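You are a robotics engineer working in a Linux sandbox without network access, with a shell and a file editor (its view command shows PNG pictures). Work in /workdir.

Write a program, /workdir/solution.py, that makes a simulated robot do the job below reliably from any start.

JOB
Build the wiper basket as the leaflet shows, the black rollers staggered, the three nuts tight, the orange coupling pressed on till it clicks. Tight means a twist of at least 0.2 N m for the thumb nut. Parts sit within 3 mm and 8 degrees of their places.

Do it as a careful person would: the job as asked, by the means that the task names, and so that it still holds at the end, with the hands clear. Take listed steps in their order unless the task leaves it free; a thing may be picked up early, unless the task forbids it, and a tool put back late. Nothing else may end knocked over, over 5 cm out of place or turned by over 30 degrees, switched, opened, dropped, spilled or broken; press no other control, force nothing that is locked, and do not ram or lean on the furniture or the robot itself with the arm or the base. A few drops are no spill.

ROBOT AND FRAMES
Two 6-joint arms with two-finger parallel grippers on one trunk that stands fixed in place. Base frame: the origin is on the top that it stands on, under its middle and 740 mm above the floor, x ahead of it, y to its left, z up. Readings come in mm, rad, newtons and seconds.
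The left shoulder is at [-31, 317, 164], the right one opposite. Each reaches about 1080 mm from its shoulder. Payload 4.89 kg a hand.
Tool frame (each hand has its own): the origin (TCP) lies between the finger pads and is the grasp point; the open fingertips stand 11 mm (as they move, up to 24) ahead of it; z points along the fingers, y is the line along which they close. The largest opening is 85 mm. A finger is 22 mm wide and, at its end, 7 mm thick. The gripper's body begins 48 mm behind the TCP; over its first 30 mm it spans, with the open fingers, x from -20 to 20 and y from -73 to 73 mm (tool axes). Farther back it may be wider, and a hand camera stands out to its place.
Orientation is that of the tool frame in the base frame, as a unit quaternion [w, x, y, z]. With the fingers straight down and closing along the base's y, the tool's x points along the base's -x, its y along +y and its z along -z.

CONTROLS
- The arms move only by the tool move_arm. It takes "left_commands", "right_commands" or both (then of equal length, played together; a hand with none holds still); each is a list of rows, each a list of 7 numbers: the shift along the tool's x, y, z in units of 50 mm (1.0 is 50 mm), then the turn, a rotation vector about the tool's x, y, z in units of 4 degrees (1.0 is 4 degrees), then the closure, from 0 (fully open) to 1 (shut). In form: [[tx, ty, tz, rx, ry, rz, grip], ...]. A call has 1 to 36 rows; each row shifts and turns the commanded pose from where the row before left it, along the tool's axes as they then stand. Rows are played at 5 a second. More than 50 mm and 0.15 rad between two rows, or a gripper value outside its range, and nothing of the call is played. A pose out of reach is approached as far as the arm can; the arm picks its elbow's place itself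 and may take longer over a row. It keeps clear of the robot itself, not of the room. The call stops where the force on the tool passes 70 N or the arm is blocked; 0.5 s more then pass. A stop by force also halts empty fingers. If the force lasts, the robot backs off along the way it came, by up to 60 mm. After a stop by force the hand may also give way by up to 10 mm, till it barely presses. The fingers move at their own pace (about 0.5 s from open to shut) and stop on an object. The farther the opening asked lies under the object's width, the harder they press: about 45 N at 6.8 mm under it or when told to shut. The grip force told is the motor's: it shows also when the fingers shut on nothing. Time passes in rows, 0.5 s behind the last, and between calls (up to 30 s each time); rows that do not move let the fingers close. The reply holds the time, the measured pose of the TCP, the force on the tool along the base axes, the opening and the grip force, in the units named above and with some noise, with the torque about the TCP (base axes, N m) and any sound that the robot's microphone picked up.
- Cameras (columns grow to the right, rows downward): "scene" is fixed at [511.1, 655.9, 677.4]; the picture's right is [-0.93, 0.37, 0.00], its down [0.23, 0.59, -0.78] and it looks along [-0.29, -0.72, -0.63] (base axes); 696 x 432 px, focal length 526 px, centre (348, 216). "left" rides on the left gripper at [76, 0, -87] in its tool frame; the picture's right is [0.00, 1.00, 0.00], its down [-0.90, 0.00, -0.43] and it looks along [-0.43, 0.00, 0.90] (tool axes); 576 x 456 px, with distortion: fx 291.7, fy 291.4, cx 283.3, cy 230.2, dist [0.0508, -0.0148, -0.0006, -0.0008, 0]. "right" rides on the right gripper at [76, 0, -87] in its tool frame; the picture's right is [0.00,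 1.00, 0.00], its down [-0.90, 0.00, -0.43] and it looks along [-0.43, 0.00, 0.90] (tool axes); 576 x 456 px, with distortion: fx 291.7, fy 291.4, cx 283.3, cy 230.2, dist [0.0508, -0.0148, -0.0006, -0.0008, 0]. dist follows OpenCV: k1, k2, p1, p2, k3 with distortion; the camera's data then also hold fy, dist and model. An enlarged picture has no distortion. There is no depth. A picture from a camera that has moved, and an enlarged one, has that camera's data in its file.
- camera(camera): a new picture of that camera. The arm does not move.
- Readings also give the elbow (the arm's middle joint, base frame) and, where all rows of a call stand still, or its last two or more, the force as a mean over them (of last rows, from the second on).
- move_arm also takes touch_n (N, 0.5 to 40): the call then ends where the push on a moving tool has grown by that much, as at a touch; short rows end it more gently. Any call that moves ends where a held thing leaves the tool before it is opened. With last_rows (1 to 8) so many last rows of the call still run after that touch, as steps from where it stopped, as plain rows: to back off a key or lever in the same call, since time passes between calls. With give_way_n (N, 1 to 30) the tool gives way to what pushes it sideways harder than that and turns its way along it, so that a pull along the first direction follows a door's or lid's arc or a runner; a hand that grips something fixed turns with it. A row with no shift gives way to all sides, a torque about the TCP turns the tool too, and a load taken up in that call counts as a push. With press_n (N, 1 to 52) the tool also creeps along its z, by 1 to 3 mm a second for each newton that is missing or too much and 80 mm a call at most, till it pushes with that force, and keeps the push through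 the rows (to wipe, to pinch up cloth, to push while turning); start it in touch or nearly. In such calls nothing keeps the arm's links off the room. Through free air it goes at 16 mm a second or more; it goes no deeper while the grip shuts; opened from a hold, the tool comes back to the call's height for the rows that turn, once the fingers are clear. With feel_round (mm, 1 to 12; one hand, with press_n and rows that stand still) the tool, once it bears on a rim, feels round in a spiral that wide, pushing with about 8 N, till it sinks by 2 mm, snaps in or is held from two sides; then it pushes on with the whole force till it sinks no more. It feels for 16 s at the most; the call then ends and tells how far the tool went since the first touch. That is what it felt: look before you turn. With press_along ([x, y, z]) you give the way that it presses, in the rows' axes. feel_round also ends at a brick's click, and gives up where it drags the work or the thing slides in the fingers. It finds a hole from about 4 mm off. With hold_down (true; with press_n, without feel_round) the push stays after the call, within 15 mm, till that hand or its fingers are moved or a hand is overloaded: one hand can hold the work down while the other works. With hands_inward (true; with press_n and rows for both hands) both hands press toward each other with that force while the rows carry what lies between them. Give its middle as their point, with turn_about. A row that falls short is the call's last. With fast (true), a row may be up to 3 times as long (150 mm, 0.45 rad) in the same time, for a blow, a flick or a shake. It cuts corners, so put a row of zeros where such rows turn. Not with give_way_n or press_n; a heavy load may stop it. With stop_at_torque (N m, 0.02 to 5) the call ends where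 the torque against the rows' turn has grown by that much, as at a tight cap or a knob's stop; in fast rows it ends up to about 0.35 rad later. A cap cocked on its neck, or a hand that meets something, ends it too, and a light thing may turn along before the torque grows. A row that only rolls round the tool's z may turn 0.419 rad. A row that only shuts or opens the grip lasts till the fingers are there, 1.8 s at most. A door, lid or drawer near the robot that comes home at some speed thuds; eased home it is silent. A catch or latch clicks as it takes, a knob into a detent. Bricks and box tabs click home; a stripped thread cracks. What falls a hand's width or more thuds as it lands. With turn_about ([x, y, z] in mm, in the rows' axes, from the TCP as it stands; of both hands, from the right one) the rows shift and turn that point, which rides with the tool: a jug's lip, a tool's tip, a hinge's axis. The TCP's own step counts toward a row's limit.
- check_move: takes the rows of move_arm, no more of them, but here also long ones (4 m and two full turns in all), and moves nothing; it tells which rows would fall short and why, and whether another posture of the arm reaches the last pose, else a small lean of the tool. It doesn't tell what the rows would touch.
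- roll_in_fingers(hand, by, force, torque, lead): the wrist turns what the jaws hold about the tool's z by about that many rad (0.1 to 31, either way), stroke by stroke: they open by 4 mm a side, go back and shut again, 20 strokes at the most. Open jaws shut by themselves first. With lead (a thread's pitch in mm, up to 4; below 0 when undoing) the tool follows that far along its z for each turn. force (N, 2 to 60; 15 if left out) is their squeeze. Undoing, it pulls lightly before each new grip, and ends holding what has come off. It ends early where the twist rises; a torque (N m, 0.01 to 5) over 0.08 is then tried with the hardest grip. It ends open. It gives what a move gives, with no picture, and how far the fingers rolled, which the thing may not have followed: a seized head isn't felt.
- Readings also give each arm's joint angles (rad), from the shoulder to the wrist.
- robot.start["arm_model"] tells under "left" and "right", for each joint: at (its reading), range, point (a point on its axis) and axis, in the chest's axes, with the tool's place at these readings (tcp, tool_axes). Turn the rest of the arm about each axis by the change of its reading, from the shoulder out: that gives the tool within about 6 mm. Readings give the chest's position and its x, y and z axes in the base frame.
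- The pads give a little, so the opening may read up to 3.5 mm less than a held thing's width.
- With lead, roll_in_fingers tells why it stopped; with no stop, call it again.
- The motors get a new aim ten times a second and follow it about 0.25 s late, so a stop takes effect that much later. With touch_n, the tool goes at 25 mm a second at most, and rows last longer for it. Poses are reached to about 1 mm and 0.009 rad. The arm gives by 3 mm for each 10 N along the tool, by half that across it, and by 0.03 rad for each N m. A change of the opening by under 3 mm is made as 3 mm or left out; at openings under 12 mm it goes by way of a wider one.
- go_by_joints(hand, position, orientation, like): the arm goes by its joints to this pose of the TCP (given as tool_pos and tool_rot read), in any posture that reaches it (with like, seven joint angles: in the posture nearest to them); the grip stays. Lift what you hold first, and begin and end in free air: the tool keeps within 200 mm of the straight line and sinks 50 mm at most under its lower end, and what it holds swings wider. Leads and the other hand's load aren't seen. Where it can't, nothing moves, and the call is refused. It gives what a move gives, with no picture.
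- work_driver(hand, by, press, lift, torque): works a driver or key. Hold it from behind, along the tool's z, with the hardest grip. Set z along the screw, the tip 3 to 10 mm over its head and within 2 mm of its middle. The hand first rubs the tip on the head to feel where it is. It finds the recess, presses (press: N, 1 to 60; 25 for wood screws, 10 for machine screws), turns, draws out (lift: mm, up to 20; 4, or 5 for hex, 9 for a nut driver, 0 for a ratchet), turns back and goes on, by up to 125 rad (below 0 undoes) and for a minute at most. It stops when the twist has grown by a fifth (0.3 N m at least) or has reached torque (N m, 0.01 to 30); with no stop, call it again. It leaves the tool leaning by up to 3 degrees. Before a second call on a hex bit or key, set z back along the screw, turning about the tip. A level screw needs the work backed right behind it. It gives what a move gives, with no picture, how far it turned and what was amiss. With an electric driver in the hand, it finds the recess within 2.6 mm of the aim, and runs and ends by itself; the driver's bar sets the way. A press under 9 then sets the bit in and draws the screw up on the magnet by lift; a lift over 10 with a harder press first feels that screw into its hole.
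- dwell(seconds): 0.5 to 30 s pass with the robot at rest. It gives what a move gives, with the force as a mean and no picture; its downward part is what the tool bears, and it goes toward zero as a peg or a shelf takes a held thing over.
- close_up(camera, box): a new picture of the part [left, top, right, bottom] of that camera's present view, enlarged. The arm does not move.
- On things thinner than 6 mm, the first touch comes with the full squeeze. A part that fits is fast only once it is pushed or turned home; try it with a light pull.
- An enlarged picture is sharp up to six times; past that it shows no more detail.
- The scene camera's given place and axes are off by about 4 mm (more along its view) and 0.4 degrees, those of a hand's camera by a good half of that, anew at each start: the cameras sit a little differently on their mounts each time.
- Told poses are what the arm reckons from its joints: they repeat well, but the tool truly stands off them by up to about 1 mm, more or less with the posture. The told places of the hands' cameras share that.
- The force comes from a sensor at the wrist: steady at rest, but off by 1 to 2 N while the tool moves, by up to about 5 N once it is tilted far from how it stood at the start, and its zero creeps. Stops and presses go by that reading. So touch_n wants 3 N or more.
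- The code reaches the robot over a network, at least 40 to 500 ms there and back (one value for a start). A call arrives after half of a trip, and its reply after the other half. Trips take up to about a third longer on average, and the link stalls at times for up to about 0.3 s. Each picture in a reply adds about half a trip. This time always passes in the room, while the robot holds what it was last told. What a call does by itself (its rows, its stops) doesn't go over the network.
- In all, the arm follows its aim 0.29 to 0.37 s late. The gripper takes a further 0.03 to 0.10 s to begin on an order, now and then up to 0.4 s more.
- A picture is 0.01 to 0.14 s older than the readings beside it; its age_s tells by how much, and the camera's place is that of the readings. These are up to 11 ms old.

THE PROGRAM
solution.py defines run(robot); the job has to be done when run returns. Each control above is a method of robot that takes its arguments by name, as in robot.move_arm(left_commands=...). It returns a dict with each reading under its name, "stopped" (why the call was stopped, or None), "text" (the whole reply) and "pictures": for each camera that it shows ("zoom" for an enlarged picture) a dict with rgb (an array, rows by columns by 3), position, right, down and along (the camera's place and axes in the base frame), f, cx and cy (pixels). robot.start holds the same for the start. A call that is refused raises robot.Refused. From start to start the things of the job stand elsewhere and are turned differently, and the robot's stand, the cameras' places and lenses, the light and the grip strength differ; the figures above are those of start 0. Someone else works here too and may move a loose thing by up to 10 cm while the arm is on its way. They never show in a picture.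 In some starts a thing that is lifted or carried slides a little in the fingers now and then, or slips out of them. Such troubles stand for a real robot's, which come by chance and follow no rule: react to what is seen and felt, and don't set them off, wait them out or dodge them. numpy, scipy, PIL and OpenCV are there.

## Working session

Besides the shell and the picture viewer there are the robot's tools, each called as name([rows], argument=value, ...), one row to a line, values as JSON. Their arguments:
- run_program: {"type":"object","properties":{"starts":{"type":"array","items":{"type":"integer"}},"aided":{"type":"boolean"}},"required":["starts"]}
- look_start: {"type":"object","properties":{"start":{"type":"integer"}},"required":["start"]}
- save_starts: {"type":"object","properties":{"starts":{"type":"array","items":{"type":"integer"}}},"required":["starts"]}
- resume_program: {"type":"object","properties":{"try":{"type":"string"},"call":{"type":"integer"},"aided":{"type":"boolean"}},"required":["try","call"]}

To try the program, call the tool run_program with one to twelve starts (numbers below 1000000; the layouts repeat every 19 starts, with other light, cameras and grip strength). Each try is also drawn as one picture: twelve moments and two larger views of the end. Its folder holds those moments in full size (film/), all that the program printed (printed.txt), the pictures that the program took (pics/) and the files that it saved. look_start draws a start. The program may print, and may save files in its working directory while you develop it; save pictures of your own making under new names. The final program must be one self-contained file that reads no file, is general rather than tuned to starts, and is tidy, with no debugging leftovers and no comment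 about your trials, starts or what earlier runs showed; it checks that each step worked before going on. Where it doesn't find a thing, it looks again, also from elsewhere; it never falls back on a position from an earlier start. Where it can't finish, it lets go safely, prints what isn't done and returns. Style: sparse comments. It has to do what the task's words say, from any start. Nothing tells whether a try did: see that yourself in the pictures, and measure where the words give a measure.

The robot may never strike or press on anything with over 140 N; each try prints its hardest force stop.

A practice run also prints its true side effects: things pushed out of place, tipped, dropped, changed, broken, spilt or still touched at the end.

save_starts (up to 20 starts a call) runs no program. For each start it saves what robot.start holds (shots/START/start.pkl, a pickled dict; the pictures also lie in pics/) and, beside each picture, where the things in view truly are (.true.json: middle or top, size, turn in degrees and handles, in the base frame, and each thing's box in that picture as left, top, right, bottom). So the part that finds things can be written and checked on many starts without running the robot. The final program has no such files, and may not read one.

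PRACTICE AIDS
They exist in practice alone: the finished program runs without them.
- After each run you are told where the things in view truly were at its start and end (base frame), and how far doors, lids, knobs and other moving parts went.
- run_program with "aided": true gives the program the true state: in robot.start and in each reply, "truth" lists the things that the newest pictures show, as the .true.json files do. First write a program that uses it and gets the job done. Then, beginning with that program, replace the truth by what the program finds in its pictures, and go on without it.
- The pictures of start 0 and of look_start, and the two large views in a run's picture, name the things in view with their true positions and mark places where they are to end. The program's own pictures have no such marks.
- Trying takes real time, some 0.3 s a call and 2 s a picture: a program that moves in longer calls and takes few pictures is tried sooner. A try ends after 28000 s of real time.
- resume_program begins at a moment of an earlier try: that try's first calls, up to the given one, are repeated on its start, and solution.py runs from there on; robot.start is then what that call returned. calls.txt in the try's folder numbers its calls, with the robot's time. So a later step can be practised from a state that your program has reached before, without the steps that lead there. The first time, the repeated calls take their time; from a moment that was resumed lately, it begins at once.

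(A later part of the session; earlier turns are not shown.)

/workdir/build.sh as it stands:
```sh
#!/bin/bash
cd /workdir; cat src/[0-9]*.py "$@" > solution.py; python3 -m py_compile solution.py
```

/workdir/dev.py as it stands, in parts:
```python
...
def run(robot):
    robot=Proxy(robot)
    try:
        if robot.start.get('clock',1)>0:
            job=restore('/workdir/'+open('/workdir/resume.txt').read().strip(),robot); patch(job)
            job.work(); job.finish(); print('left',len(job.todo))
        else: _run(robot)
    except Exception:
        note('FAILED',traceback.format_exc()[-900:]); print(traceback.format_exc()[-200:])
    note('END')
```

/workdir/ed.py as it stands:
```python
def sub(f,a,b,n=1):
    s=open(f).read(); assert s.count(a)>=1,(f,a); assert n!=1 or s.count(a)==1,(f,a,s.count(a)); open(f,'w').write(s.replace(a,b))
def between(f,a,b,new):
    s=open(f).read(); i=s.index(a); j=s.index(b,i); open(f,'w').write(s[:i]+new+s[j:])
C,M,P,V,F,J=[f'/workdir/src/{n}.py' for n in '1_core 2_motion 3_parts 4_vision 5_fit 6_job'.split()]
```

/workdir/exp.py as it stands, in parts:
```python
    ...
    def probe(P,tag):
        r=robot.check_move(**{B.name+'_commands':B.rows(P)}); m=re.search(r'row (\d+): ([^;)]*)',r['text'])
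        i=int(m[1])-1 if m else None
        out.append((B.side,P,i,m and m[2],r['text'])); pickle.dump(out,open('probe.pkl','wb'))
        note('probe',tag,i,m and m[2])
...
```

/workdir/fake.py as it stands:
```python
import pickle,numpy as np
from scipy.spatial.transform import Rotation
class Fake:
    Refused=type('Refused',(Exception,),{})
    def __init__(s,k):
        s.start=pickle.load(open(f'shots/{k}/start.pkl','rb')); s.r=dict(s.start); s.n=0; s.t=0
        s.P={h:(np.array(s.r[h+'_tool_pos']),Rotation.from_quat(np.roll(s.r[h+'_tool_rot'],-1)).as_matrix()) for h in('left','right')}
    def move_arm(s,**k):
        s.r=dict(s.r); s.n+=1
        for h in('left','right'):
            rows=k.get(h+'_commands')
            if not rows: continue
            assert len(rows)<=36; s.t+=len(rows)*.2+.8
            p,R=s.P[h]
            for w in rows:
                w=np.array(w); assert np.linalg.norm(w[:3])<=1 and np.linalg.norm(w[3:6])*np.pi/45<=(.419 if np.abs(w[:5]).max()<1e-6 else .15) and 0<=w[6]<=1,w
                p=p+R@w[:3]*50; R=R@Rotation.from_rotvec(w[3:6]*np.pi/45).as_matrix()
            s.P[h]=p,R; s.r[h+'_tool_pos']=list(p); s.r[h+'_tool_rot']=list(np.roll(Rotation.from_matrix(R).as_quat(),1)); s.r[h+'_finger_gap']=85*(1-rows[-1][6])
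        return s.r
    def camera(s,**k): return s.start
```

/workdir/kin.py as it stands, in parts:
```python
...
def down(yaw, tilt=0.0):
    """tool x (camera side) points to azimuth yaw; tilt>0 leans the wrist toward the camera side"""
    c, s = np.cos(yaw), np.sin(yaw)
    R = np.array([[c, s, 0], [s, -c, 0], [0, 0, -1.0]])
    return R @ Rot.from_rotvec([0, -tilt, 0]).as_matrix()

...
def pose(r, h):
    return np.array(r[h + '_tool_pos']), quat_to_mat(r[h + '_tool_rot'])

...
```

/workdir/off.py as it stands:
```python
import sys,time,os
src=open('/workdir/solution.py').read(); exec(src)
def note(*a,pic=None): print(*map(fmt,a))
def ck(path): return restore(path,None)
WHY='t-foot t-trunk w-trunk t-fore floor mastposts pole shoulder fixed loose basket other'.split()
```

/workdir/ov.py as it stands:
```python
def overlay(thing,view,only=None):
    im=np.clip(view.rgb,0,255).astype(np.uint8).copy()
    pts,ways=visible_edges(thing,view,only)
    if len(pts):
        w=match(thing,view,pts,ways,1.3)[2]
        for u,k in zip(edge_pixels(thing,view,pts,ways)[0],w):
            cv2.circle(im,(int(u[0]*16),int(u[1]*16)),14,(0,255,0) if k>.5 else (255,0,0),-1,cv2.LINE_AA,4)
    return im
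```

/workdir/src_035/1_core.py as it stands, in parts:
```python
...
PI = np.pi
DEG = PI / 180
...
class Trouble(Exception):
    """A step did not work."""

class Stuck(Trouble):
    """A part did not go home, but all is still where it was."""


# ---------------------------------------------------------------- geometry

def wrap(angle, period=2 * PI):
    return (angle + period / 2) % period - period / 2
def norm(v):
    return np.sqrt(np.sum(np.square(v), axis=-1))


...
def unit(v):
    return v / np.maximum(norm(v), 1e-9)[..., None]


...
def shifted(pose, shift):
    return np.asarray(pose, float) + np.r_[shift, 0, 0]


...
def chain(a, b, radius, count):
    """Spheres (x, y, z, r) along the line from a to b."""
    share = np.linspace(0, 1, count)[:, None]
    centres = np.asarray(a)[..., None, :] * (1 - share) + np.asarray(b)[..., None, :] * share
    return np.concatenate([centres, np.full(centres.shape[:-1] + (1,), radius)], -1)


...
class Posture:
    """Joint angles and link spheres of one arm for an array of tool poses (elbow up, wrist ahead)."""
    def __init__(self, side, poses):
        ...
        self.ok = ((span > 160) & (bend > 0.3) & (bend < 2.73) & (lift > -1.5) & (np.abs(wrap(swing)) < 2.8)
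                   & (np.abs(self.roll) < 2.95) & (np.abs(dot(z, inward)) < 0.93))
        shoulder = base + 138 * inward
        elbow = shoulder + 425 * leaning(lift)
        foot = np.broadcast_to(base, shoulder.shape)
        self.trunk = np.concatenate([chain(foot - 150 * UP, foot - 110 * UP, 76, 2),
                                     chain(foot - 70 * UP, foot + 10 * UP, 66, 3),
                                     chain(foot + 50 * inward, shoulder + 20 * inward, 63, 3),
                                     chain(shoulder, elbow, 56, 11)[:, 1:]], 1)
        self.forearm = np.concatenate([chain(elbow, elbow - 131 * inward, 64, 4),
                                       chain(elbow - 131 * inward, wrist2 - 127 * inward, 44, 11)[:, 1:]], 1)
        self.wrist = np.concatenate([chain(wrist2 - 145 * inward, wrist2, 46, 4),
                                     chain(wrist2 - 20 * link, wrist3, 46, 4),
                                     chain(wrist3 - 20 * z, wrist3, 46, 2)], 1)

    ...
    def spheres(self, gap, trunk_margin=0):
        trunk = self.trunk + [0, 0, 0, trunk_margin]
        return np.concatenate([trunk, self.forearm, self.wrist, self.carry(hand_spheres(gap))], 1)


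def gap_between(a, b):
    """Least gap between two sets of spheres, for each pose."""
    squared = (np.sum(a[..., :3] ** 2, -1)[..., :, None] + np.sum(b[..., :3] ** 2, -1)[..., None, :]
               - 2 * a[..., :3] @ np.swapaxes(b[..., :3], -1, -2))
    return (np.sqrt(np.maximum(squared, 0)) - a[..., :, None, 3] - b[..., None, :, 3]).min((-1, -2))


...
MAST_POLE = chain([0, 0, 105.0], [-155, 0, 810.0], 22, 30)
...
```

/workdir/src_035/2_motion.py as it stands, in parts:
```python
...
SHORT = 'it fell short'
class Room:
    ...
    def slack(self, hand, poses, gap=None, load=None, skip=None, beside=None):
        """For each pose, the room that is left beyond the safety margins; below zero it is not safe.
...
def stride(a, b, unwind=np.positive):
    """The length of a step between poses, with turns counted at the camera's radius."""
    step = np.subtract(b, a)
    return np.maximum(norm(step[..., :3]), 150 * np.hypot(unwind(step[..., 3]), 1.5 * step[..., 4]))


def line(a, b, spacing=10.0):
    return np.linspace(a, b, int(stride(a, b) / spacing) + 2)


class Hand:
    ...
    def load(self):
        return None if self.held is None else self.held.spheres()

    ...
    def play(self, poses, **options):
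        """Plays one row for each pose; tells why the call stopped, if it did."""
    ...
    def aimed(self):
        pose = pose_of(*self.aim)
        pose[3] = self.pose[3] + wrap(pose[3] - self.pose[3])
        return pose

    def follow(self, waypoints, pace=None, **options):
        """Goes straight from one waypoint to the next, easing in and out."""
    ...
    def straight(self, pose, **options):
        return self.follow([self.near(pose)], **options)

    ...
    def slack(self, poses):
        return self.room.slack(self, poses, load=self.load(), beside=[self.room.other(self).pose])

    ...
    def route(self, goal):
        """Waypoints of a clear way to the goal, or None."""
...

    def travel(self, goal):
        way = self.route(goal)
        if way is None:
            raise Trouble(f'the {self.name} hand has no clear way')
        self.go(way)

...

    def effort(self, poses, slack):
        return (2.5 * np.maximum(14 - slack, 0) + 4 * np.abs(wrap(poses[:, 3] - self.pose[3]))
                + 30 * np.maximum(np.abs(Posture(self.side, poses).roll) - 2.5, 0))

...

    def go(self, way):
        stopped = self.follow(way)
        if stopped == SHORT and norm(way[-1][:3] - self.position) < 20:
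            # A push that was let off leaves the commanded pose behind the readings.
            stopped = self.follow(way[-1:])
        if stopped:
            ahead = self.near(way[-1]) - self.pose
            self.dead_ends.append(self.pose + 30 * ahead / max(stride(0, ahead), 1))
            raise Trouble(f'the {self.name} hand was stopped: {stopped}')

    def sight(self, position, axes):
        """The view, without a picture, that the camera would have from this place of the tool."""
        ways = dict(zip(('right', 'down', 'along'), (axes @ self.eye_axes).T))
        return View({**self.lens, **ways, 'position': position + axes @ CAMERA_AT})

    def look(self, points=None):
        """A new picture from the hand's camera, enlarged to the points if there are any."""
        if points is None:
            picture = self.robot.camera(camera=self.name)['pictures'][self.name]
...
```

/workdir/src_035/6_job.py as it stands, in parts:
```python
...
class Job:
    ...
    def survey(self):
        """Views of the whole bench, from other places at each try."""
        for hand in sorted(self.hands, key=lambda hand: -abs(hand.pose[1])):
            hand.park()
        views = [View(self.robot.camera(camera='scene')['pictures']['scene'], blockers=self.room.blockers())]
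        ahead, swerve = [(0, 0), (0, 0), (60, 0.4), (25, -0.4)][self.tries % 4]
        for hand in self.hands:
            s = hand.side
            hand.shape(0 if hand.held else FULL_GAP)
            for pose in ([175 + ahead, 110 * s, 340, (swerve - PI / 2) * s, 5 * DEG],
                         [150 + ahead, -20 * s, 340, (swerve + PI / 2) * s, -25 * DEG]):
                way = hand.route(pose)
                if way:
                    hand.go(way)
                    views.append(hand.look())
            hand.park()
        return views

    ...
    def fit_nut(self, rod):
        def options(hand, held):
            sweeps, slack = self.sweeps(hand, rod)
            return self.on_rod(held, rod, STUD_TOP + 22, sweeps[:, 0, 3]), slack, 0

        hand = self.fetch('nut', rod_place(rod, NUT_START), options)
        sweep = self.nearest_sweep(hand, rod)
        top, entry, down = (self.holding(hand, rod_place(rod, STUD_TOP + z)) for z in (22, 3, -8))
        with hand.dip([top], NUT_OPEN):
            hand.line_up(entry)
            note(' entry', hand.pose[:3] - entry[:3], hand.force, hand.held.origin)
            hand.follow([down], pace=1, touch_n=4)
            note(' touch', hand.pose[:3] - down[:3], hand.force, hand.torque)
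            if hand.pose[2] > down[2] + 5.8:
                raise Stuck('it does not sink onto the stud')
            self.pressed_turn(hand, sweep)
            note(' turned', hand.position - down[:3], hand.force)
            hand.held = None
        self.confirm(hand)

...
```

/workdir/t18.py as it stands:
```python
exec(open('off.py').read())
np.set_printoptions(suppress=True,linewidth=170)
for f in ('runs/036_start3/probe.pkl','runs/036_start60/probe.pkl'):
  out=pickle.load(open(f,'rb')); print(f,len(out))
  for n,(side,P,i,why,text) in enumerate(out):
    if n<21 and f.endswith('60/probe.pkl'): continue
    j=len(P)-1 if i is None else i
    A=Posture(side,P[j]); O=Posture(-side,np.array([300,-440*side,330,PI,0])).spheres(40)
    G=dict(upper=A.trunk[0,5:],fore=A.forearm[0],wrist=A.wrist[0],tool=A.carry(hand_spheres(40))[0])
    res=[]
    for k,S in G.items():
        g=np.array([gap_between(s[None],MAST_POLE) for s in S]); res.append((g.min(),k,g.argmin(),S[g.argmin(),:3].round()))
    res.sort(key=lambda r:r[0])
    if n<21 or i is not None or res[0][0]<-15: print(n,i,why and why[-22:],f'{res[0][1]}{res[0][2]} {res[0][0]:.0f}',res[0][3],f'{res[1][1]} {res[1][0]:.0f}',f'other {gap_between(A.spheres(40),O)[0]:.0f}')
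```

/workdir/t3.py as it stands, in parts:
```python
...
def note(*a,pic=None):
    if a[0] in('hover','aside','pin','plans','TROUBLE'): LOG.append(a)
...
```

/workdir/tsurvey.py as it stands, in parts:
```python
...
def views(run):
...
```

```bash
cd /workdir; cp exp.py exp_probe.py; ./build.sh dev.py; python3 t18.py | cut -c1-110 | head -100
```

```text
runs/036_start3/probe.pkl 89
0 None None wrist5 56 [ 48. -48. 416.] tool 64 other 64
1 9 uld meet the other arm wrist4 40 [ 40. -28. 408.] tool 88 other 20
2 7 uld meet the other arm wrist3 34 [ 32. -29. 413.] tool 65 other 25
3 None None wrist3 36 [ 44. -28. 372.] tool 70 other 34
4 None None wrist4 56 [ 38. -47. 468.] tool 89 other 22
5 13 uld meet the other arm wrist3 36 [ 29. -40. 417.] tool 56 other 44
6 7  (1 is at the shoulder wrist4 52 [ 45. -50. 408.] tool 84 other 23
7 None None tool35 47 [ 54.  13. 269.] wrist 50 other 72
8 3 uld meet the other arm wrist3 37 [ 35. -29. 414.] tool 64 other 39
9 3 uld meet the other arm wrist3 34 [ 29. -35. 414.] tool 56 other 40
10 None None wrist3 30 [ 34. -35. 374.] tool 54 other 44
11 None None wrist3 50 [ 34. -35. 474.] tool 72 other 28
12 4 uld meet the other arm wrist3 37 [ 31. -38. 416.] tool 56 other 44
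13 None None wrist3 56 [ 49. -47. 410.] tool 75 other 41
14 None None tool35 47 [ 54.  12. 272.] wrist 51 other 73
15 3 uld meet the other arm wrist3 37 [ 33. -34. 419.] tool 63 other 42
16 3 uld meet the other arm wrist5 34 [ 33. -21. 422.] tool 55 other 42
17 None None wrist3 32 [ 33. -40. 379.] tool 53 other 45
18 None None wrist3 51 [ 33. -40. 479.] tool 71 other 35
19 4 uld meet the other arm wrist5 38 [ 36. -23. 423.] tool 57 other 45
20 None None wrist5 56 [ 52. -39. 417.] tool 69 other 67
25 26  meet the robot's body tool2 -14 [-27.   9. 324.] wrist 44 other 74
26 20  meet the robot's body tool35 -14 [ 12. -22. 134.] wrist 23 other 159
28 29  meet the robot's body tool35 -11 [ 15. -27. 108.] wrist 28 other 165
29 23  meet the robot's body tool2 -15 [  7. -17. 138.] wrist 59 other 112
32 22  meet the robot's body tool37 -8 [  5. -21. 194.] wrist 36 other 145
34 20  meet the robot's body tool35 19 [ 56.  26. 104.] wrist 42 other 132
35 29  meet the robot's body tool37 -11 [-36. -24. 359.] wrist 58 other 122
37 23  meet the robot's body tool33 -3 [ 42.  11. 195.] wrist 22 other 102
38 15  meet the robot's body fore0 -0 [-79. -85. 425.] upper 8 other 101
39 23  meet the robot's body tool2 4 [ 30. -27. 107.] wrist 47 other 128
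40 25  meet the robot's body tool37 -4 [ 24.  15. 149.] wrist 9 other 87
41 27  meet the robot's body tool2 -4 [ 20. -20. 123.] wrist 54 other 148
42 18  meet the robot's body fore0 6 [-91. -89. 423.] upper 14 other 106
43 23  meet the robot's body tool0 -9 [ 18.  -0. 139.] wrist 58 other 103
47 13  meet the robot's body fore0 12 [-115.  -85.  402.] upper 20 other 111
48 28  meet the robot's body tool29 -7 [  6. -10. 185.] wrist 28 other 73
49 None None wrist8 -15 [-51. -29. 537.] tool 15 other 63
50 28  meet the robot's body tool0 -12 [ -0.  -3. 198.] wrist 132 other 93
51 19  meet the robot's body fore0 -6 [-44. -75. 428.] upper 2 other 92
52 29  meet the robot's body tool37 -11 [-54. -27. 408.] wrist 62 other 97
54 26  meet the robot's body tool0 -10 [ -9.   8. 253.] wrist 35 other 76
58 28  meet the robot's body tool2 -13 [-25.  -1. 323.] wrist 36 other 95
60 24  meet the robot's body fore0 8 [-99. -89. 418.] upper 16 other 108
61 27  meet the robot's body tool4 -5 [ 19.  -3. 118.] wrist 133 other 172
62 29  meet the robot's body tool0 -9 [-26. -10. 320.] wrist 68 other 59
63 22  meet the robot's body tool37 -11 [ 10.  24. 140.] wrist 9 other 96
66 26  meet the robot's body tool33 -14 [  7.  -2. 309.] wrist 6 other 79
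67 27  meet the robot's body tool37 -8 [-43. -22. 411.] wrist -7 other 76
69 22  meet the robot's body tool35 -10 [  3. -13. 218.] wrist 33 other 95
70 26  meet the robot's body tool18 -9 [ 16.  -8. 148.] wrist 29 other 79
73 29  meet the robot's body tool18 -11 [  8. -15. 164.] wrist 17 other 139
74 23  meet the robot's body tool18 -1 [ 34. -11. 102.] wrist 47 other 120
75 25  meet the robot's body tool18 2 [  8. -37.  96.] wrist 46 other 192
76 22  meet the robot's body tool35 16 [ 32.  44. 136.] wrist 28 other 90
78 24  meet the robot's body wrist8 -7 [ 14. -40. 250.] tool 31 other 166
80 26  meet the robot's body wrist8 -13 [-41. -55. 327.] tool 12 other 139
81 28  meet the robot's body wrist8 -13 [-57. -43. 524.] tool 25 other 75
82 25  meet the robot's body wrist8 -17 [-12. -26. 364.] tool 5 other 101
83 10  meet the robot's body fore0 -4 [-68. -81. 426.] upper 4 other 97
84 22  meet the robot's body tool35 -9 [ 23. -17. 133.] wrist 49 other 152
85 28  meet the robot's body tool34 -7 [-75. -36. 239.] wrist 5 other 144
86 27  meet the robot's body tool11 -9 [ 15.   0. 136.] wrist 25 other 95
runs/036_start60/probe.pkl 98
23 19  meet the robot's body tool35 11 [ 26. -38. 154.] wrist 29 other 83
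24 28  meet the robot's body tool1 -19 [-18.  -5. 258.] wrist 85 other 59
28 26  meet the robot's body tool2 -20 [-11.   5. 230.] wrist 85 other 104
29 24  meet the robot's body fore0 4 [-89.  88. 423.] upper 12 other 105
32 28  meet the robot's body tool16 -10 [-22. -13. 303.] wrist 37 other 66
34 29  meet the robot's body tool34 -14 [  1.  23. 310.] wrist -11 other 110
37 23  meet the robot's body wrist8 -12 [-31.  48. 367.] tool 24 other 112
39 16  meet the robot's body fore0 5 [-67.  90. 437.] upper 13 other 103
41 24  meet the robot's body tool18 -15 [-23.  -9. 303.] wrist 45 other 72
42 21  meet the robot's body tool20 -3 [  0.  20. 146.] wrist 113 other 158
44 24  meet the robot's body tool37 -8 [-37.  29. 212.] wrist 33 other 114
45 27  meet the robot's body tool21 -5 [ 19.  -6. 134.] wrist 81 other 119
47 24  meet the robot's body tool2 7 [ 29.  28. 124.] wrist 48 other 121
49 12  meet the robot's body fore0 24 [-135.   83.  383.] upper 32 other 120
51 20  meet the robot's body tool11 -9 [ -3.  -3. 211.] wrist 93 other 77
52 29  meet the robot's body tool37 -9 [  9.  16. 192.] wrist 3 other 97
53 26  meet the robot's body wrist8 -16 [-29.  30. 437.] tool 16 other 68
54 29  meet the robot's body tool29 -9 [  7. -11. 162.] wrist 24 other 85
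55 28  meet the robot's body tool18 -2 [ -8.  35. 126.] wrist 61 other 103
60 24  meet the robot's body tool37 -11 [ 24.   7. 128.] wrist 55 other 123
61 5  meet the robot's body fore0 18 [-124.   85.  396.] upper 26 other 116
64 23  meet the robot's body wrist8 -11 [-48.  47. 467.] tool 41 other 76
65 19  meet the robot's body fore0 11 [-106.   89.  414.] upper 19 other 110
69 15  meet the robot's body fore0 23 [-128.   89.  397.] upper 31 other 119
70 27  meet the robot's body tool37 -13 [-54.  20. 450.] wrist 63 other 67
76 25  meet the robot's body wrist8 -14 [-32.  31. 456.] tool 32 other 64
77 26  meet the robot's body wrist8 -15 [  8.  22. 292.] tool 26 other 130
79 23  meet the robot's body tool37 -5 [ 35. -11. 107.] wrist -5 other 109
80 26  meet the robot's body tool37 -15 [-52.  18. 430.] wrist 64 other 81
81 29  meet the robot's body wrist7 -17 [  2.   7. 325.] tool -8 other 86
83 26  meet the robot's body tool0 5 [ 36.  16. 107.] wrist 64 other 130
85 28  meet the robot's body wrist8 -11 [ 17.  -1. 293.] tool 28 other 110
86 20  meet the robot's body tool37 -11 [ 20.  -4. 152.] wrist 66 other 154
89 21  meet the robot's body tool26 -9 [  8.   3. 156.] wrist 123 other 148
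90 27  meet the robot's body tool4 -9 [-14.   2. 255.] wrist 27 other 67
```

```bash
cd /workdir; cat t3.py; cat tplan.py; cat > t19.py <<'EOF'
exec(open('off.py').read())
np.set_printoptions(suppress=True,linewidth=170)
def ext(side,pose,e):
    A=Posture(side,pose); el=A.forearm[0,0,:3]; inw=unit(el-A.forearm[0,1,:3]); return el+e*inw
for e in (30,45,60):
  a=[];b=[];c=[]
  for f in ('runs/036_start3/probe.pkl','runs/036_start60/probe.pkl'):
    for n,(side,P,i,why,text) in enumerate(pickle.load(open(f,'rb'))):
      O=np.array([300,-440*side,330,PI,0])
      if i is None:
        if n<21: c.append(min(gap_between(Posture(side,p).spheres(40),np.r_[ext(-side,O,e),0][None])[0] for p in P))
        continue
      A=Posture(side,P[i])
      if 'other' in why: b.append(gap_between(A.spheres(40),np.r_[ext(-side,O,e),0][None])[0])
      elif gap_between(A.forearm[:,:1],MAST_POLE)[0]<30 and gap_between(A.spheres(40)[:,37:],MAST_POLE)[0]>30: a.append(gap_between(np.r_[ext(side,P[i],e),0][None],MAST_POLE))
  print(e,'pole',np.round(a),'\n  other',np.round(b),'\n  free',np.round(c))
EOF
python3 t19.py
```

```text
exec(open('tplan.py').read())
import types
LOG=[]
def note(*a,pic=None):
    if a[0] in('hover','aside','pin','plans','TROUBLE'): LOG.append(a)
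def checkpoint(job):
    name,step,*a=job.todo[0]
    kind={'fit_roller':a and a[0],'fit_plate':'plate','fit_nut':'nut','fit_coupling':'coupling'}.get(step.__name__)
    if kind and not job.holder() and not any(t.kind==kind for t in job.room.things): job.room.things.append(Thing(kind,[300,job.side_of(kind)*200 or 200,0]))
measure=refine=search=share_shown=lambda *a,**k:0.8
Hand.look=lambda s,p=None:types.SimpleNamespace(load=None)
def hd(s,f): pass
Hand.hold_down=hd
def gr(s,w): s.set_gap(0); s.gap=w
Hand.grip=gr
Job.run_down=Job.tighten=lambda s,h,sw:None
_note=Hand.note
def nt(s,r):
    _note(s,r)
    if s.gap<1 and getattr(s,'picking',0) or getattr(s,'held',None): s.gap=24
Hand.note=nt
_pick=Job.pick
def pick(s,h,*a):
    h.picking=1; _pick(s,h,*a); h.picking=0
Job.pick=pick
TRIES=1
LEAF={0:[-94,-104,3.28,-330],3:[-106,28,3.07,-330],4:[-70,36,3.1,-280],10:[-66,16,3.11,-285],11:[-114,16,3.1,-335]}
def one(k):
    LOG.clear(); job=setup(k); t=time.time(); err=''; job.lost=False
    if k in LEAF: job.room.leaflet=np.array(LEAF[k],float)
    try:
        for h in sorted(job.hands,key=lambda h:-abs(h.pose[1])): h.park()
        for h in job.hands:
            P=job.viewpoints(h,185); err+=f'{len(P)}@{P[0,2]:.0f} '
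            for p in P[np.round(np.linspace(0.08, 0.92, 4) * (len(P) - 1)).astype(int)]: h.travel(p)
            h.park()
        job.work()
    except Exception as e: err+=traceback.format_exc()[-400:]
    err+=str([a[1:] for a in LOG if a[0]=='TROUBLE'] or '')
    br=' '.join(f'{a[1][0]}{a[3][1]:.0f}/{a[4]:.0f}{"pg"[a[5]>0]}' for a in LOG if a[0]=='pin')
    return f"{k:2d} left {len(job.todo)} asides {sum(a[0]=='aside' for a in LOG)} {br} sim {job.robot.t:.0f} cpu {time.time()-t:.0f} {err}"
for o in Pool(2).imap(one,[int(a) for a in sys.argv[1:]] or range(19)): print(o,flush=True)
# offline: planning only, vision stubbed by the truth
import sys,json,glob,time,io,traceback
from multiprocessing import Pool
exec(open('/workdir/solution.py').read().split('\nimport pickle, os')[0])
from fake import Fake
KIND={'wiper frame':'frame','short roller':'short roller','long roller':'long roller','top plate':'plate','thumb nut':'nut','drive coupling':'coupling'}
def truth(k):
    T={}
    for f in glob.glob(f'shots/{k}/pics/*.true.json')+glob.glob(f'runs/007_start{k}/pics/*.true.json'):
        for t in json.load(open(f))['things']: T[t['name'],tuple(t['centre'])]=t
    return list(T.values())
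def setup(k):
    job=Job(Fake(k)); T=truth(k)
    for t in T:
        c=np.array(t['centre']); 
        if t['name']=='leaflet':
            b=(t['yaw']+90)*DEG; job.room.leaflet=np.r_[(c-96*heading(b))[:2],b,625 if c[0]>0 else -290]
        elif t['name']=='wiper frame': job.basket=job.room.basket=Basket(c*[1,1,0]); job.basket.axes=turn((t['yaw']-90)*DEG*UP)
        elif t['name'] in KIND: job.room.things.append(Thing(KIND[t['name']],c*[1,1,0],turn((t['yaw']-90)*DEG*UP)))
    if job.room.leaflet is None: job.room.leaflet=np.r_[-100,0,PI,-290] 
    return job
30 pole [43. 45. 48. 53. 45. 43. 44. 53. 58. 53. 47. 57.] 
  other [89. 81. 82. 84. 81. 84. 82. 80. 83. 88. 81. 81. 83. 81. 83. 81. 80. 82.] 
  free [94. 94. 91. 86. 86. 82. 86. 85. 85. 81. 85. 94. 94. 91. 86. 86. 82. 86. 85. 85. 81. 85.]
45 pole [36. 35. 34. 55. 34. 39. 34. 48. 43. 38. 34. 42.] 
  other [77. 68. 69. 71. 68. 70. 69. 66. 70. 77. 68. 68. 70. 68. 69. 69. 66. 69.] 
  free [82. 82. 78. 73. 73. 68. 73. 72. 72. 68. 72. 82. 82. 78. 73. 73. 68. 73. 72. 72. 68. 72.]
60 pole [32. 27. 20. 60. 24. 39. 27. 46. 29. 23. 23. 27.] 
  other [67. 56. 56. 59. 55. 58. 57. 53. 57. 67. 56. 55. 59. 55. 57. 56. 53. 56.] 
  free [70. 70. 66. 61. 61. 56. 61. 59. 59. 55. 59. 70. 70. 66. 61. 61. 56. 61. 59. 59. 55. 59.]
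```

```bash
cd /workdir; python3 - <<'EOF'
from ed import *
sub(C,'''class Stuck(Trouble):
    """A part did not go home, but all is still where it was."""
''','''class Stuck(Trouble):
    """A part did not go home, but all is still where it was."""


class Short(Trouble):
    """The arm could not follow a way, but it has touched nothing."""
''')
sub(C,'''                                     chain(shoulder, elbow, 56, 11)[:, 1:]], 1)''','''                                     chain(shoulder, elbow, 56, 11)[:, 1:],
                                     chain(elbow + 45 * inward, elbow, 42, 1)], 1)''')
between(M,'''    def travel(self, goal):''','''    def effort(''','''    def reach(self, goal):
        """Goes to the goal, by another way where the arm falls short; tells whether it got there."""
        for _ in range(3):
            way = self.route(goal)
            if way is None:
                break
            with suppress(Short):
                self.go(way)
                return True
        return False

    def travel(self, goal):
        if not self.reach(goal):
            raise Trouble(f'the {self.name} hand has no clear way')

    def travel_to_best(self, poses, slack, cost=0):
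        """Goes to the cheapest of the safe poses that can be got to; gives its index."""
        cost = self.effort(poses, slack) + cost
        for i in [i for i in np.argsort(cost) if slack[i] > 0][:16]:
            if self.reach(poses[i]):
                return i
        raise Trouble(f'the {self.name} hand has no clear way')

''')
between(M,'''    def go(self, way):''','''    def sight(''','''    def go(self, way):
        """Follows a way through free air; a place where the arm is stopped is avoided from then on."""
        poses = np.concatenate([line(a, b) for a, b in zip([self.aimed(), *way], way)])
        stopped = self.follow(way)
        if stopped == SHORT and norm(way[-1][:3] - self.position) < 20:
            # A push that was let off leaves the commanded pose behind the readings.
            stopped = self.straight(way[-1])
        if not stopped:
            return
        here = stride(poses, self.pose, wrap).argmin()
        self.dead_ends.append(poses[:here + 3][-1])
        note('STOP', self.name, stopped, self.pose[:3], self.pose[3:] / DEG, here, len(poses))
        if stopped != SHORT:
            raise Trouble(f'the {self.name} hand was stopped: {stopped}')
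        self.straight(poses[max(here - 4, 0)])
        raise Short(f'the {self.name} hand fell short')

''')
sub(J,'''                way = hand.route(pose)
                if way:
                    hand.go(way)
                    views.append(hand.look())''','''                if hand.reach(pose):
                    views.append(hand.look())''')
sub(J,'''            note(' touch', hand.pose[:3] - down[:3], hand.force, hand.torque)
''','''            note(' touch', hand.pose[:3] - down[:3], hand.force, hand.torque)
            if hand.pose[2] > down[2] + 5.2:
                hand.play([hand.aimed()] * 8, press_n=10)
                note(' pressed', hand.pose[:3] - down[:3], hand.force, hand.torque)
''')
sub('dev.py',"open('/workdir/resume.txt')","open('/workdir/resume_'+os.getcwd().split('start')[-1].split('_')[0]+'.txt')")
EOF
./build.sh dev.py; timeout 570 python3 t3.py
```

```text
 0 left 0 asides 1 r55/8p r55/8p r55/8p sim 618 cpu 25 34@185 33@185 
 1 left 0 asides 2 l45/9p l45/9p l55/10p sim 600 cpu 19 34@185 34@185 
 2 left 0 asides 3 l42/5g l42/5g l66/5g sim 639 cpu 19 34@185 34@185 
 3 left 0 asides 1 r55/11p r55/11p r55/11p sim 614 cpu 24 34@185 25@185 
 4 left 0 asides 1 r55/10p r55/10p r55/10p sim 585 cpu 27 33@185 34@185 
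 5 left 0 asides 2 l42/5g l42/5g r45/7p sim 603 cpu 20 33@185 34@185 
 6 left 0 asides 3 l42/5g l42/5g r54/5g sim 659 cpu 19 34@185 34@185 
 7 left 0 asides 3 l55/11p l55/11p l55/11p sim 637 cpu 20 34@185 33@185 
 8 left 0 asides 2 l42/5g l42/5g r54/5g sim 619 cpu 18 34@185 34@185 
 9 left 0 asides 1 l45/9p l45/9p l45/9p sim 570 cpu 16 33@185 33@185 
10 left 0 asides 1 r55/10p r45/9p r45/9p sim 578 cpu 24 34@185 34@185 
11 left 0 asides 1 r45/10p r45/10p r45/10p sim 589 cpu 17 34@185 34@185 
12 left 0 asides 1 l55/10p r45/10p r45/10p sim 588 cpu 18 34@185 34@185 
13 left 0 asides 1 r55/10p r55/10p r55/10p sim 571 cpu 25 34@185 33@185 
14 left 0 asides 1 l55/10p l55/10p l55/10p sim 569 cpu 19 34@185 34@185 
15 left 0 asides 1 l42/5g l42/5g r54/5g sim 604 cpu 17 34@185 34@185 
16 left 0 asides 2 l55/10p l55/10p l55/10p sim 589 cpu 20 34@185 33@185 
17 left 0 asides 1 l45/10p l45/10p r55/8p sim 596 cpu 16 34@185 34@185 
18 left 0 asides 0 l45/9p r55/8p r45/9p sim 557 cpu 18 33@185 33@185 
```

```bash
cd /workdir; echo runs/035_start51/ck_11.pkl > resume_51.txt; echo runs/035_start57/ck_13.pkl > resume_57.txt; cat > exp.py <<'EOF'

_ck=checkpoint
def checkpoint(job):
    _ck(job)
    if 'tight' in job.todo[0][0]: raise RuntimeError('time')
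EOF
./build.sh dev.py exp.py
```

```text
(no output)
```

resume_program(try="035_start51", call=202, aided=true)

```text
start 51: the program ran to its end; ended at 460 s after 20 calls; force stops 0; side effects: none; picture: runs/037_start51/film.png
truly, at the start (base frame, mm): wiper frame middle [127.0, -25.0, 73.0], turned 77.0 degrees; short roller middle [292.0, -314.0, 13.0], turned 94.0 degrees; long roller middle [-17.0, -236.0, 23.0], turned 99.0 degrees; long roller middle [94.0, -221.0, 23.0], turned 58.0 degrees; long roller middle [-12.0, -85.0, 23.0], turned 116.0 degrees; short roller middle [294.0, -254.0, 13.0], turned 86.0 degrees; long roller middle [70.0, -126.0, 23.0], turned 90.0 degrees; long roller middle [160.0, -188.0, 23.0], turned 111.0 degrees; short roller middle [283.0, -115.0, 13.0], turned 83.0 degrees; top plate middle [63.0, 163.0, 20.0], turned 72.0 degrees; thumb nut middle [230.0, 87.0, 8.0], turned 57.0 degrees; thumb nut middle [163.0, 201.0, 8.0], turned 83.0 degrees; thumb nut middle [262.0, 229.0, 8.0], turned 70.0 degrees; drive coupling middle [190.0, 297.0, 16.0], turned 64.0 degrees
truly, at the end (base frame, mm): wiper frame middle [127.0, -25.0, 73.0], turned 77.0 degrees; short roller middle [102.0, -51.0, 117.0], turned 92.0 degrees; long roller middle [162.0, -33.0, 107.0], turned 100.0 degrees; long roller middle [102.0, -51.0, 82.0], turned 87.0 degrees; long roller middle [102.0, -51.0, 37.0], turned 118.0 degrees; long roller middle [162.0, -33.0, 62.0], turned 117.0 degrees; short roller middle [161.0, -33.0, 27.0], turned 93.0 degrees; top plate middle [126.0, -25.0, 151.0], turned 77.0 degrees; thumb nut middle [162.0, -33.0, 150.0], turned -7.0 degrees; thumb nut middle [163.0, 201.0, 8.0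], turned 83.0 degrees; thumb nut middle [262.0, 229.0, 8.0], turned 70.0 degrees; drive coupling middle [190.0, 297.0, 16.0], turned 64.0 degrees; leaflet middle [-170.0, -96.0, 133.0], turned 93.0 degrees
~~~~~^^^^^^
  File "solution.py", line 1938, in checkpoint
    if 'tight' in job.todo[0][0]: raise RuntimeError('time')
                                  ^^^^^^^^^^^^^^^^^^^^^^^^^^
RuntimeError: time
```

```bash
cd /workdir; cut -c1-120 runs/037_start51/log.txt | head -22
```

```text
0 === ck 0 call 0/0 nut on rod 1
427 hover left nut [231.0 88.0] [-170.0 0.0] 17.24
427  seen 0.86 [-1.1 -1.4 0.0] [0.0 0.0 1.0] #1
435  gap 26.70 [0.1 0.2 1.0]
441 ready [-150.3 -0.2]
441  held 0.79 1 [0.3 -0.3 -0.5] [0.2 -0.0 0.0] #2
441  basket 0.82 [-0.5 -0.2 0.0] -0.18 [-0.0 -0.3] #3
446  entry [0.3 -0.5 -0.0] [1.3 0.2 -0.2] [0.5 -0.3 28.8]
449    ! touch
450  touch [0.8 -0.4 4.3] [2.9 0.3 0.4] [0.3 0.2 -0.0]
455  turned [0.7 -0.5 4.0] [4.7 -0.6 4.2]
460  basket 0.84 [0.3 -0.2 0.4] -0.03 [-0.1 -0.3] #4
460  shown 0.98
460 === ck 1 call 20/19 nut on rod 1 tight
460 FAILED Traceback (most recent call last):
  File "solution.py", line 1929, in run
    job.work(); job.finish(); print('left',len(job.todo))
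    ~~~~~~~~^^
  File "solution.py", line 1263, in work
    checkpoint(self)  #dev
    ~~~~~~~~~~^^^^^^
  File "solution.py", line 1938, in checkpoint
```

resume_program(try="035_start57", call=232, aided=true)

```text
start 57: the program ran to its end; ended at 562 s after 23 calls; force stops 0; side effects: none; picture: runs/038_start57/film.png
truly, at the start (base frame, mm): wiper frame middle [124.0, -42.0, 73.0], turned 66.0 degrees; short roller middle [247.0, -352.0, 13.0], turned 102.0 degrees; long roller middle [66.0, -291.0, 23.0], turned 90.0 degrees; long roller middle [0.0, -158.0, 23.0], turned 65.0 degrees; long roller middle [78.0, -181.0, 23.0], turned 58.0 degrees; short roller middle [146.0, -293.0, 13.0], turned 119.0 degrees; long roller middle [289.0, -188.0, 23.0], turned 75.0 degrees; long roller middle [192.0, -273.0, 23.0], turned 101.0 degrees; long roller middle [278.0, -56.0, 23.0], turned 101.0 degrees; short roller middle [149.0, -161.0, 13.0], turned 125.0 degrees; top plate middle [5.0, 124.0, 20.0], turned 102.0 degrees; thumb nut middle [243.0, 123.0, 8.0], turned 105.0 degrees; thumb nut middle [297.0, 81.0, 8.0], turned 75.0 degrees; thumb nut middle [283.0, 272.0, 8.0], turned 92.0 degrees; drive coupling middle [177.0, 255.0, 16.0], turned 76.0 degrees
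truly, at the end (base frame, mm): wiper frame middle [125.0, -43.0, 73.0], turned 65.0 degrees; short roller middle [95.0, -63.0, 117.0], turned 101.0 degrees; long roller middle [122.0, -6.0, 107.0], turned -172.0 degrees; long roller middle [157.0, -58.0, 62.0], turned 69.0 degrees; long roller middle [122.0, -7.0, 37.0], turned 61.0 degrees; short roller middle [122.0, -7.0, 72.0], turned 118.0 degrees; long roller middle [95.0, -63.0, 82.0], turned 34.0 degrees; long roller middle [157.0, -58.0, 107.0], turned 139.0 degrees; long roller middle [95.0, -63.0, 37.0], turned 110.0 degrees; short roller middle [157.0, -57.0, 27.0], turned 9.0 degrees; top plate middle [125.0, -43.0, 151.0], turned 65.0 degrees; thumb nut middle [157.0, -58.0, 150.0], turned 108.0 degrees; thumb nut middle [297.0, 81.0, 8.0], turned 75.0 degrees; thumb nut middle [283.0, 272.0, 8.0], turned 92.0 degrees; drive coupling middle [177.0, 255.0, 16.0], turned 76.0 degrees; leaflet middle [-192.0, -117.0, 133.0], turned 97.0 degrees
~~~~~^^^^^^
  File "solution.py", line 1938, in checkpoint
    if 'tight' in job.todo[0][0]: raise RuntimeError('time')
                                  ^^^^^^^^^^^^^^^^^^^^^^^^^^
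RuntimeError: time
```

```bash
cd /workdir; cut -c1-120 runs/038_start57/log.txt | head -17
```

```text
0 === ck 0 call 0/0 nut on rod 1
526 hover left nut [243.0 124.0] [110.0 0.0] 17.24
526  seen 0.84 [0.0 -0.5 0.0] [0.0 0.0 1.0] #1
534  gap 26.60 [0.2 0.4 1.1]
541 ready [-162.4 -0.1]
541  held 0.79 1 [-0.6 0.6 -0.4] [-0.2 0.0 0.0] #2
541  basket 0.86 [-0.0 -0.2 0.3] -0.01 [-0.0 -0.3] #3
549  entry [0.2 -0.5 0.2] [0.3 0.6 -0.2] [-0.2 0.6 28.4]
552    ! touch
553  touch [0.9 -0.6 4.6] [-0.2 0.5 0.7] [-0.1 -0.1 0.0]
557  turned [0.8 -0.3 4.4] [2.6 -0.9 4.2]
562  basket 0.84 [0.6 -0.7 0.0] -0.29 [-0.0 -0.4] #4
562  shown 0.96
562 === ck 1 call 23/22 nut on rod 1 tight
562 FAILED Traceback (most recent call last):
  File "solution.py", line 1929, in run
    job.work(); job.finish(); print('left',len(job.todo))
```

```bash
cd /workdir; cat > exp.py <<'EOF'

OFF=[(-0.8,0),(-1.3,0),(-1.8,0),(0,1.4),(0,-1.4),(2.2,0),(0,2),(0,-2),(-1.2,0)]; K=[-1]
_ck=checkpoint
def checkpoint(job):
    _ck(job); K[0]+=1; job.tries=job.jams=0
    if 'tight' in job.todo[0][0] or K[0]>=len(OFF): raise RuntimeError('time')
    note('OFFSET',OFF[K[0]])
_h=Job.holding
Job.holding=lambda s,h,p,y=None: shifted(_h(s,h,p,y),[*OFF[K[0]],0])
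_p=Job.pressed_turn
def pt(s,h,sw):
    if K[0]<len(OFF)-1: raise Stuck('ok')
    _p(s,h,sw)
Job.pressed_turn=pt
EOF
./build.sh dev.py exp.py
```

```text
(no output)
```

resume_program(try="035_start57", call=232, aided=true)

```text
start 57: the program ran to its end; ended at 831 s after 72 calls; force stops 0; side effects: wb nut0 is still touched; picture: runs/039_start57/film.png
truly, at the start (base frame, mm): wiper frame middle [124.0, -42.0, 73.0], turned 66.0 degrees; short roller middle [247.0, -352.0, 13.0], turned 102.0 degrees; long roller middle [66.0, -291.0, 23.0], turned 90.0 degrees; long roller middle [0.0, -158.0, 23.0], turned 65.0 degrees; long roller middle [78.0, -181.0, 23.0], turned 58.0 degrees; short roller middle [146.0, -293.0, 13.0], turned 119.0 degrees; long roller middle [289.0, -188.0, 23.0], turned 75.0 degrees; long roller middle [192.0, -273.0, 23.0], turned 101.0 degrees; long roller middle [278.0, -56.0, 23.0], turned 101.0 degrees; short roller middle [149.0, -161.0, 13.0], turned 125.0 degrees; top plate middle [5.0, 124.0, 20.0], turned 102.0 degrees; thumb nut middle [243.0, 123.0, 8.0], turned 105.0 degrees; thumb nut middle [297.0, 81.0, 8.0], turned 75.0 degrees; thumb nut middle [283.0, 272.0, 8.0], turned 92.0 degrees; drive coupling middle [177.0, 255.0, 16.0], turned 76.0 degrees
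truly, at the end (base frame, mm): wiper frame middle [301.0, 443.0, 215.0], turned 83.0 degrees; long roller middle [274.0, 477.0, 239.0], turned -150.0 degrees; long roller middle [338.0, 438.0, 219.0], turned 87.0 degrees; long roller middle [303.0, 475.0, 175.0], turned 79.0 degrees; short roller middle [289.0, 477.0, 207.0], turned 133.0 degrees; long roller middle [277.0, 415.0, 215.0], turned 54.0 degrees; long roller middle [320.0, 439.0, 260.0], turned 156.0 degrees; long roller middle [295.0, 414.0, 174.0], turned 125.0 degrees; top plate middle [269.0, 445.0, 286.0], turned 83.0 degrees; thumb nut middle [303.0, 441.0, 301.0], turned 155.0 degrees; thumb nut middle [297.0, 81.0, 8.0], turned 75.0 degrees; thumb nut middle [283.0, 272.0, 8.0], turned 92.0 degrees; drive coupling middle [177.0, 255.0, 16.0], turned 76.0 degrees; leaflet middle [-192.0, -117.0, 133.0], turned 97.0 degrees
Trouble with "nut on rod 1": ok.
Trouble with "nut on rod 1": ok.
Trouble with "nut on rod 1": it does not sink onto the stud.
Trouble with "nut on rod 1": ok.
Trouble with "nut on rod 1": the frame is not where it was.
Trouble with "nut on rod 1": the frame is not to be found.
Trouble with "nut on rod 1": the frame is not to be found.
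Trouble with "nut on rod 1": the frame is not to be found.
Trouble with "nut on rod 1": the frame is not to be found.
ne 1939, in checkpoint
    if 'tight' in job.todo[0][0] or K[0]>=len(OFF): raise RuntimeError('time')
                                                    ^^^^^^^^^^^^^^^^^^^^^^^^^^
RuntimeError: time
```

```bash
cd /workdir; grep -v "! touch\|=== ck\|held\|ready" runs/039_start57/log.txt | cut -c1-130 | head -44
```

```text
0 OFFSET (-0.8, 0)
526 hover left nut [243.0 124.0] [110.0 0.0] 17.24
526  seen 0.84 [0.1 -0.4 0.0] [0.0 0.0 1.0] #1
532  gap 26.60 [-0.4 0.3 0.3]
539  basket 0.85 [-0.0 -0.2 0.2] -0.06 [-0.0 -0.3] #3
542  entry [-0.4 0.2 0.4] [-0.3 0.0 0.2] [-0.9 0.8 28.5]
546  touch [0.1 0.3 6.0] [1.2 -0.1 -0.1] [-0.1 0.0 0.0]
548  pressed [0.3 0.3 4.0] [0.9 1.0 8.3] [-0.0 -0.0 0.0]
550 TROUBLE nut on rod 1 ok
550 OFFSET (-1.3, 0)
551  basket 0.85 [-0.1 -0.2 -0.0] -0.21 [-0.1 -0.3] #5
555  entry [-0.2 0.5 -0.2] [-0.4 0.5 -0.2] [-1.2 0.5 28.4]
558  touch [0.6 0.7 6.0] [1.8 -1.4 -0.1] [-0.1 -0.1 0.0]
560  pressed [0.6 0.4 4.1] [2.0 -0.4 8.5] [-0.1 -0.1 0.0]
562 TROUBLE nut on rod 1 ok
562 OFFSET (-1.8, 0)
563  basket 0.85 [-0.4 0.2 0.1] -0.13 [-0.2 -0.2] #7
567  entry [-0.3 -0.5 -0.1] [0.1 1.1 0.3] [-1.8 0.8 28.2]
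570  touch [0.1 -0.7 7.2] [0.3 0.3 0.7] [-0.1 0.0 0.0]
572  pressed [0.3 -0.7 7.1] [-1.1 1.7 8.9] [0.1 -0.1 0.0]
574 TROUBLE nut on rod 1 it does not sink onto the stud
574 OFFSET (0, 1.4)
575  basket 0.83 [-0.1 -0.0 -0.1] -0.05 [-0.2 -0.2] #9
580  entry [0.3 0.5 -0.6] [-0.2 0.4 -0.2] [-1.9 0.5 27.8]
583  touch [1.2 -0.1 4.7] [2.1 -0.8 0.1] [-0.1 -0.0 0.0]
585 TROUBLE nut on rod 1 ok
585 OFFSET (0, -1.4)
586  basket 0.28 [-0.5 -4.7 -0.3] 0.10 [0.8 -2.2] #11
586 TROUBLE nut on rod 1 the frame is not where it was
586 OFFSET (2.2, 0)
615  basket 0.06 [98.4 32.4 -9.1] -1.79 [1.2 1.0] #12
634  basket 0.07 [-5.4 -9.0 -0.1] -24.52 [-0.7 1.3] #13
654  basket 0.02 [-10.4 5.5 -4.6] -17.97 [0.2 -2.6] #14
654 TROUBLE nut on rod 1 the frame is not to be found
654 OFFSET (0, 2)
676  basket 0.06 [86.1 35.5 -1.0] -30.35 [0.0 -0.2] #15
694  basket 0.09 [-12.2 -4.7 -1.9] -21.17 [0.2 0.4] #16
716  basket 0.02 [-5.5 -1.0 0.5] 2.01 [-0.2 1.1] #17
716 TROUBLE nut on rod 1 the frame is not to be found
716 OFFSET (0, -2)
736  basket 0.06 [90.6 39.5 -6.3] -43.45 [0.7 0.7] #18
756  basket 0.08 [0.2 -2.5 -4.1] -48.86 [-0.1 0.7] #19
774  basket 0.02 [-0.6 -4.2 -5.6] -6.74 [1.2 -0.1] #20
774 TROUBLE nut on rod 1 the frame is not to be found
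```

```bash
cd /workdir; python3 - <<'EOF'
from ed import *
sub(J,"if hand.pose[2] > down[2] + 5.8:","if hand.pose[2] > down[2] + 6:")
EOF
ls shots | tr '\n' ' '; ls shots/100/pics; ls view | head -30; python3 - <<'EOF'
import json,glob
for f in sorted(glob.glob('/workdir/shots/*/pics/*.true.json')):
    for t in json.load(open(f))['things']:
        if t['name']=='leaflet':
            b=t.get('box'); 
            if b and (b[2]-b[0])*(b[3]-b[1])>45000: print(f.split('shots/')[1].replace('/pics/000_',':').replace('.true.json',''),end=' ')
EOF
```

```text
0 1 10 100 101 102 103 104 105 106 107 108 109 11 110 111 112 113 114 115 116 117 118 119 12 120 121 122 123 124 125 126 127 128 129 13 130 131 132 133 134 135 136 137 138 139 14 15 16 17 18 2 3 4 5 6 7 8 9 000_left.json
000_left.png
000_left.true.json
000_right.json
000_right.png
000_right.true.json
000_scene.json
000_scene.png
000_scene.true.json
a.png
b.png
l0.png
l1.png
l2.png
m0.png
m12.png
m16.png
m4.png
m8.png
mast.png
ortho.png
1:right 100:right 101:right 102:left 102:right 103:right 104:right 107:right 109:right 110:right 111:right 112:right 113:right 115:right 116:right 119:right 12:right 120:right 121:right 122:right 123:right 126:right 128:right 129:right 130:right 131:right 132:right 134:right 135:right 138:right 138:scene 139:right 139:scene 14:right 14:scene 15:right 16:right 17:right 17:scene 18:right 2:right 5:right 6:right 7:right 8:right 9:right 
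```

View /workdir/runs/035_start61/film.png

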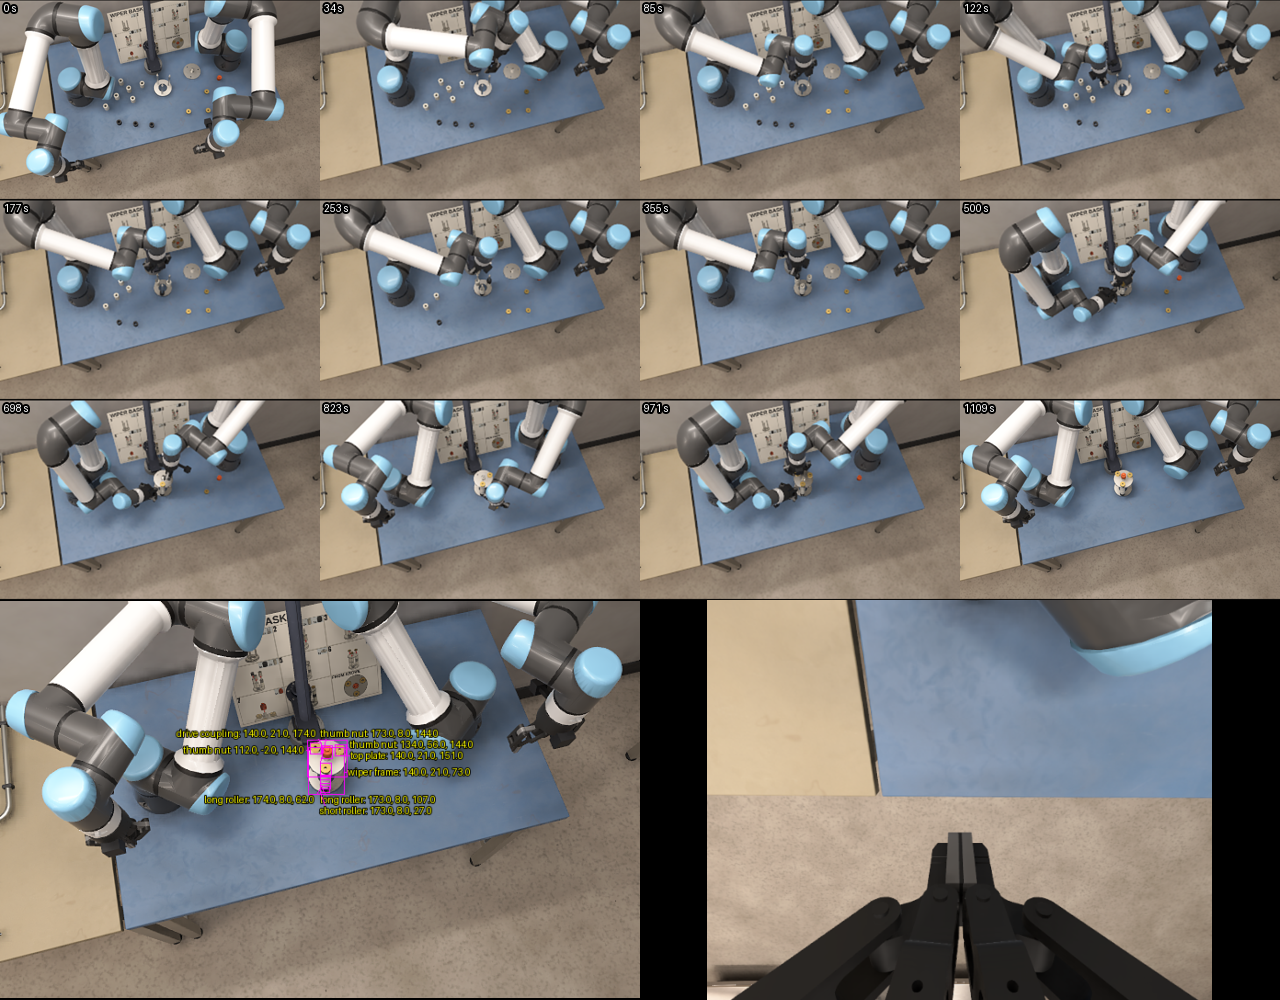

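```bash
cd /workdir; python3 - <<'EOF'
import json,glob
from PIL import Image
rows=[]
for f in sorted(glob.glob('/workdir/shots/*/pics/*.true.json')):
    for t in json.load(open(f))['things']:
        if t['name']=='leaflet' and t.get('box'):
            b=t['box']; k=int(f.split('shots/')[1].split('/')[0])
            rows.append((k%19,(b[2]-b[0])*(b[3]-b[1]),f,b,t['centre'][0]))
best={}
for L,a,f,b,x in rows:
    if ('scene' in f)==(x<0) and (L not in best or a>best[L][0]): best[L]=(a,f,b)
print(sorted(best))
W=Image.new('RGB',(1600,1200))
for i,L in enumerate(sorted(best)[:16]):
    a,f,b=best[L]; im=Image.open(f.replace('.true.json','.png')).crop([int(v) for v in b]); im.thumbnail((400,300)); 
    s=min(400/im.width,300/im.height); im=im.resize((int(im.width*s),int(im.height*s)),Image.LANCZOS)
    if 'scene' not in f: im=im.rotate(180)
    W.paste(im,(i%4*400,i//4*300))
W.save('tmp.png')
EOF
```

```text
[1, 2, 5, 6, 7, 8, 9, 12, 14, 15, 16, 17, 18]
```

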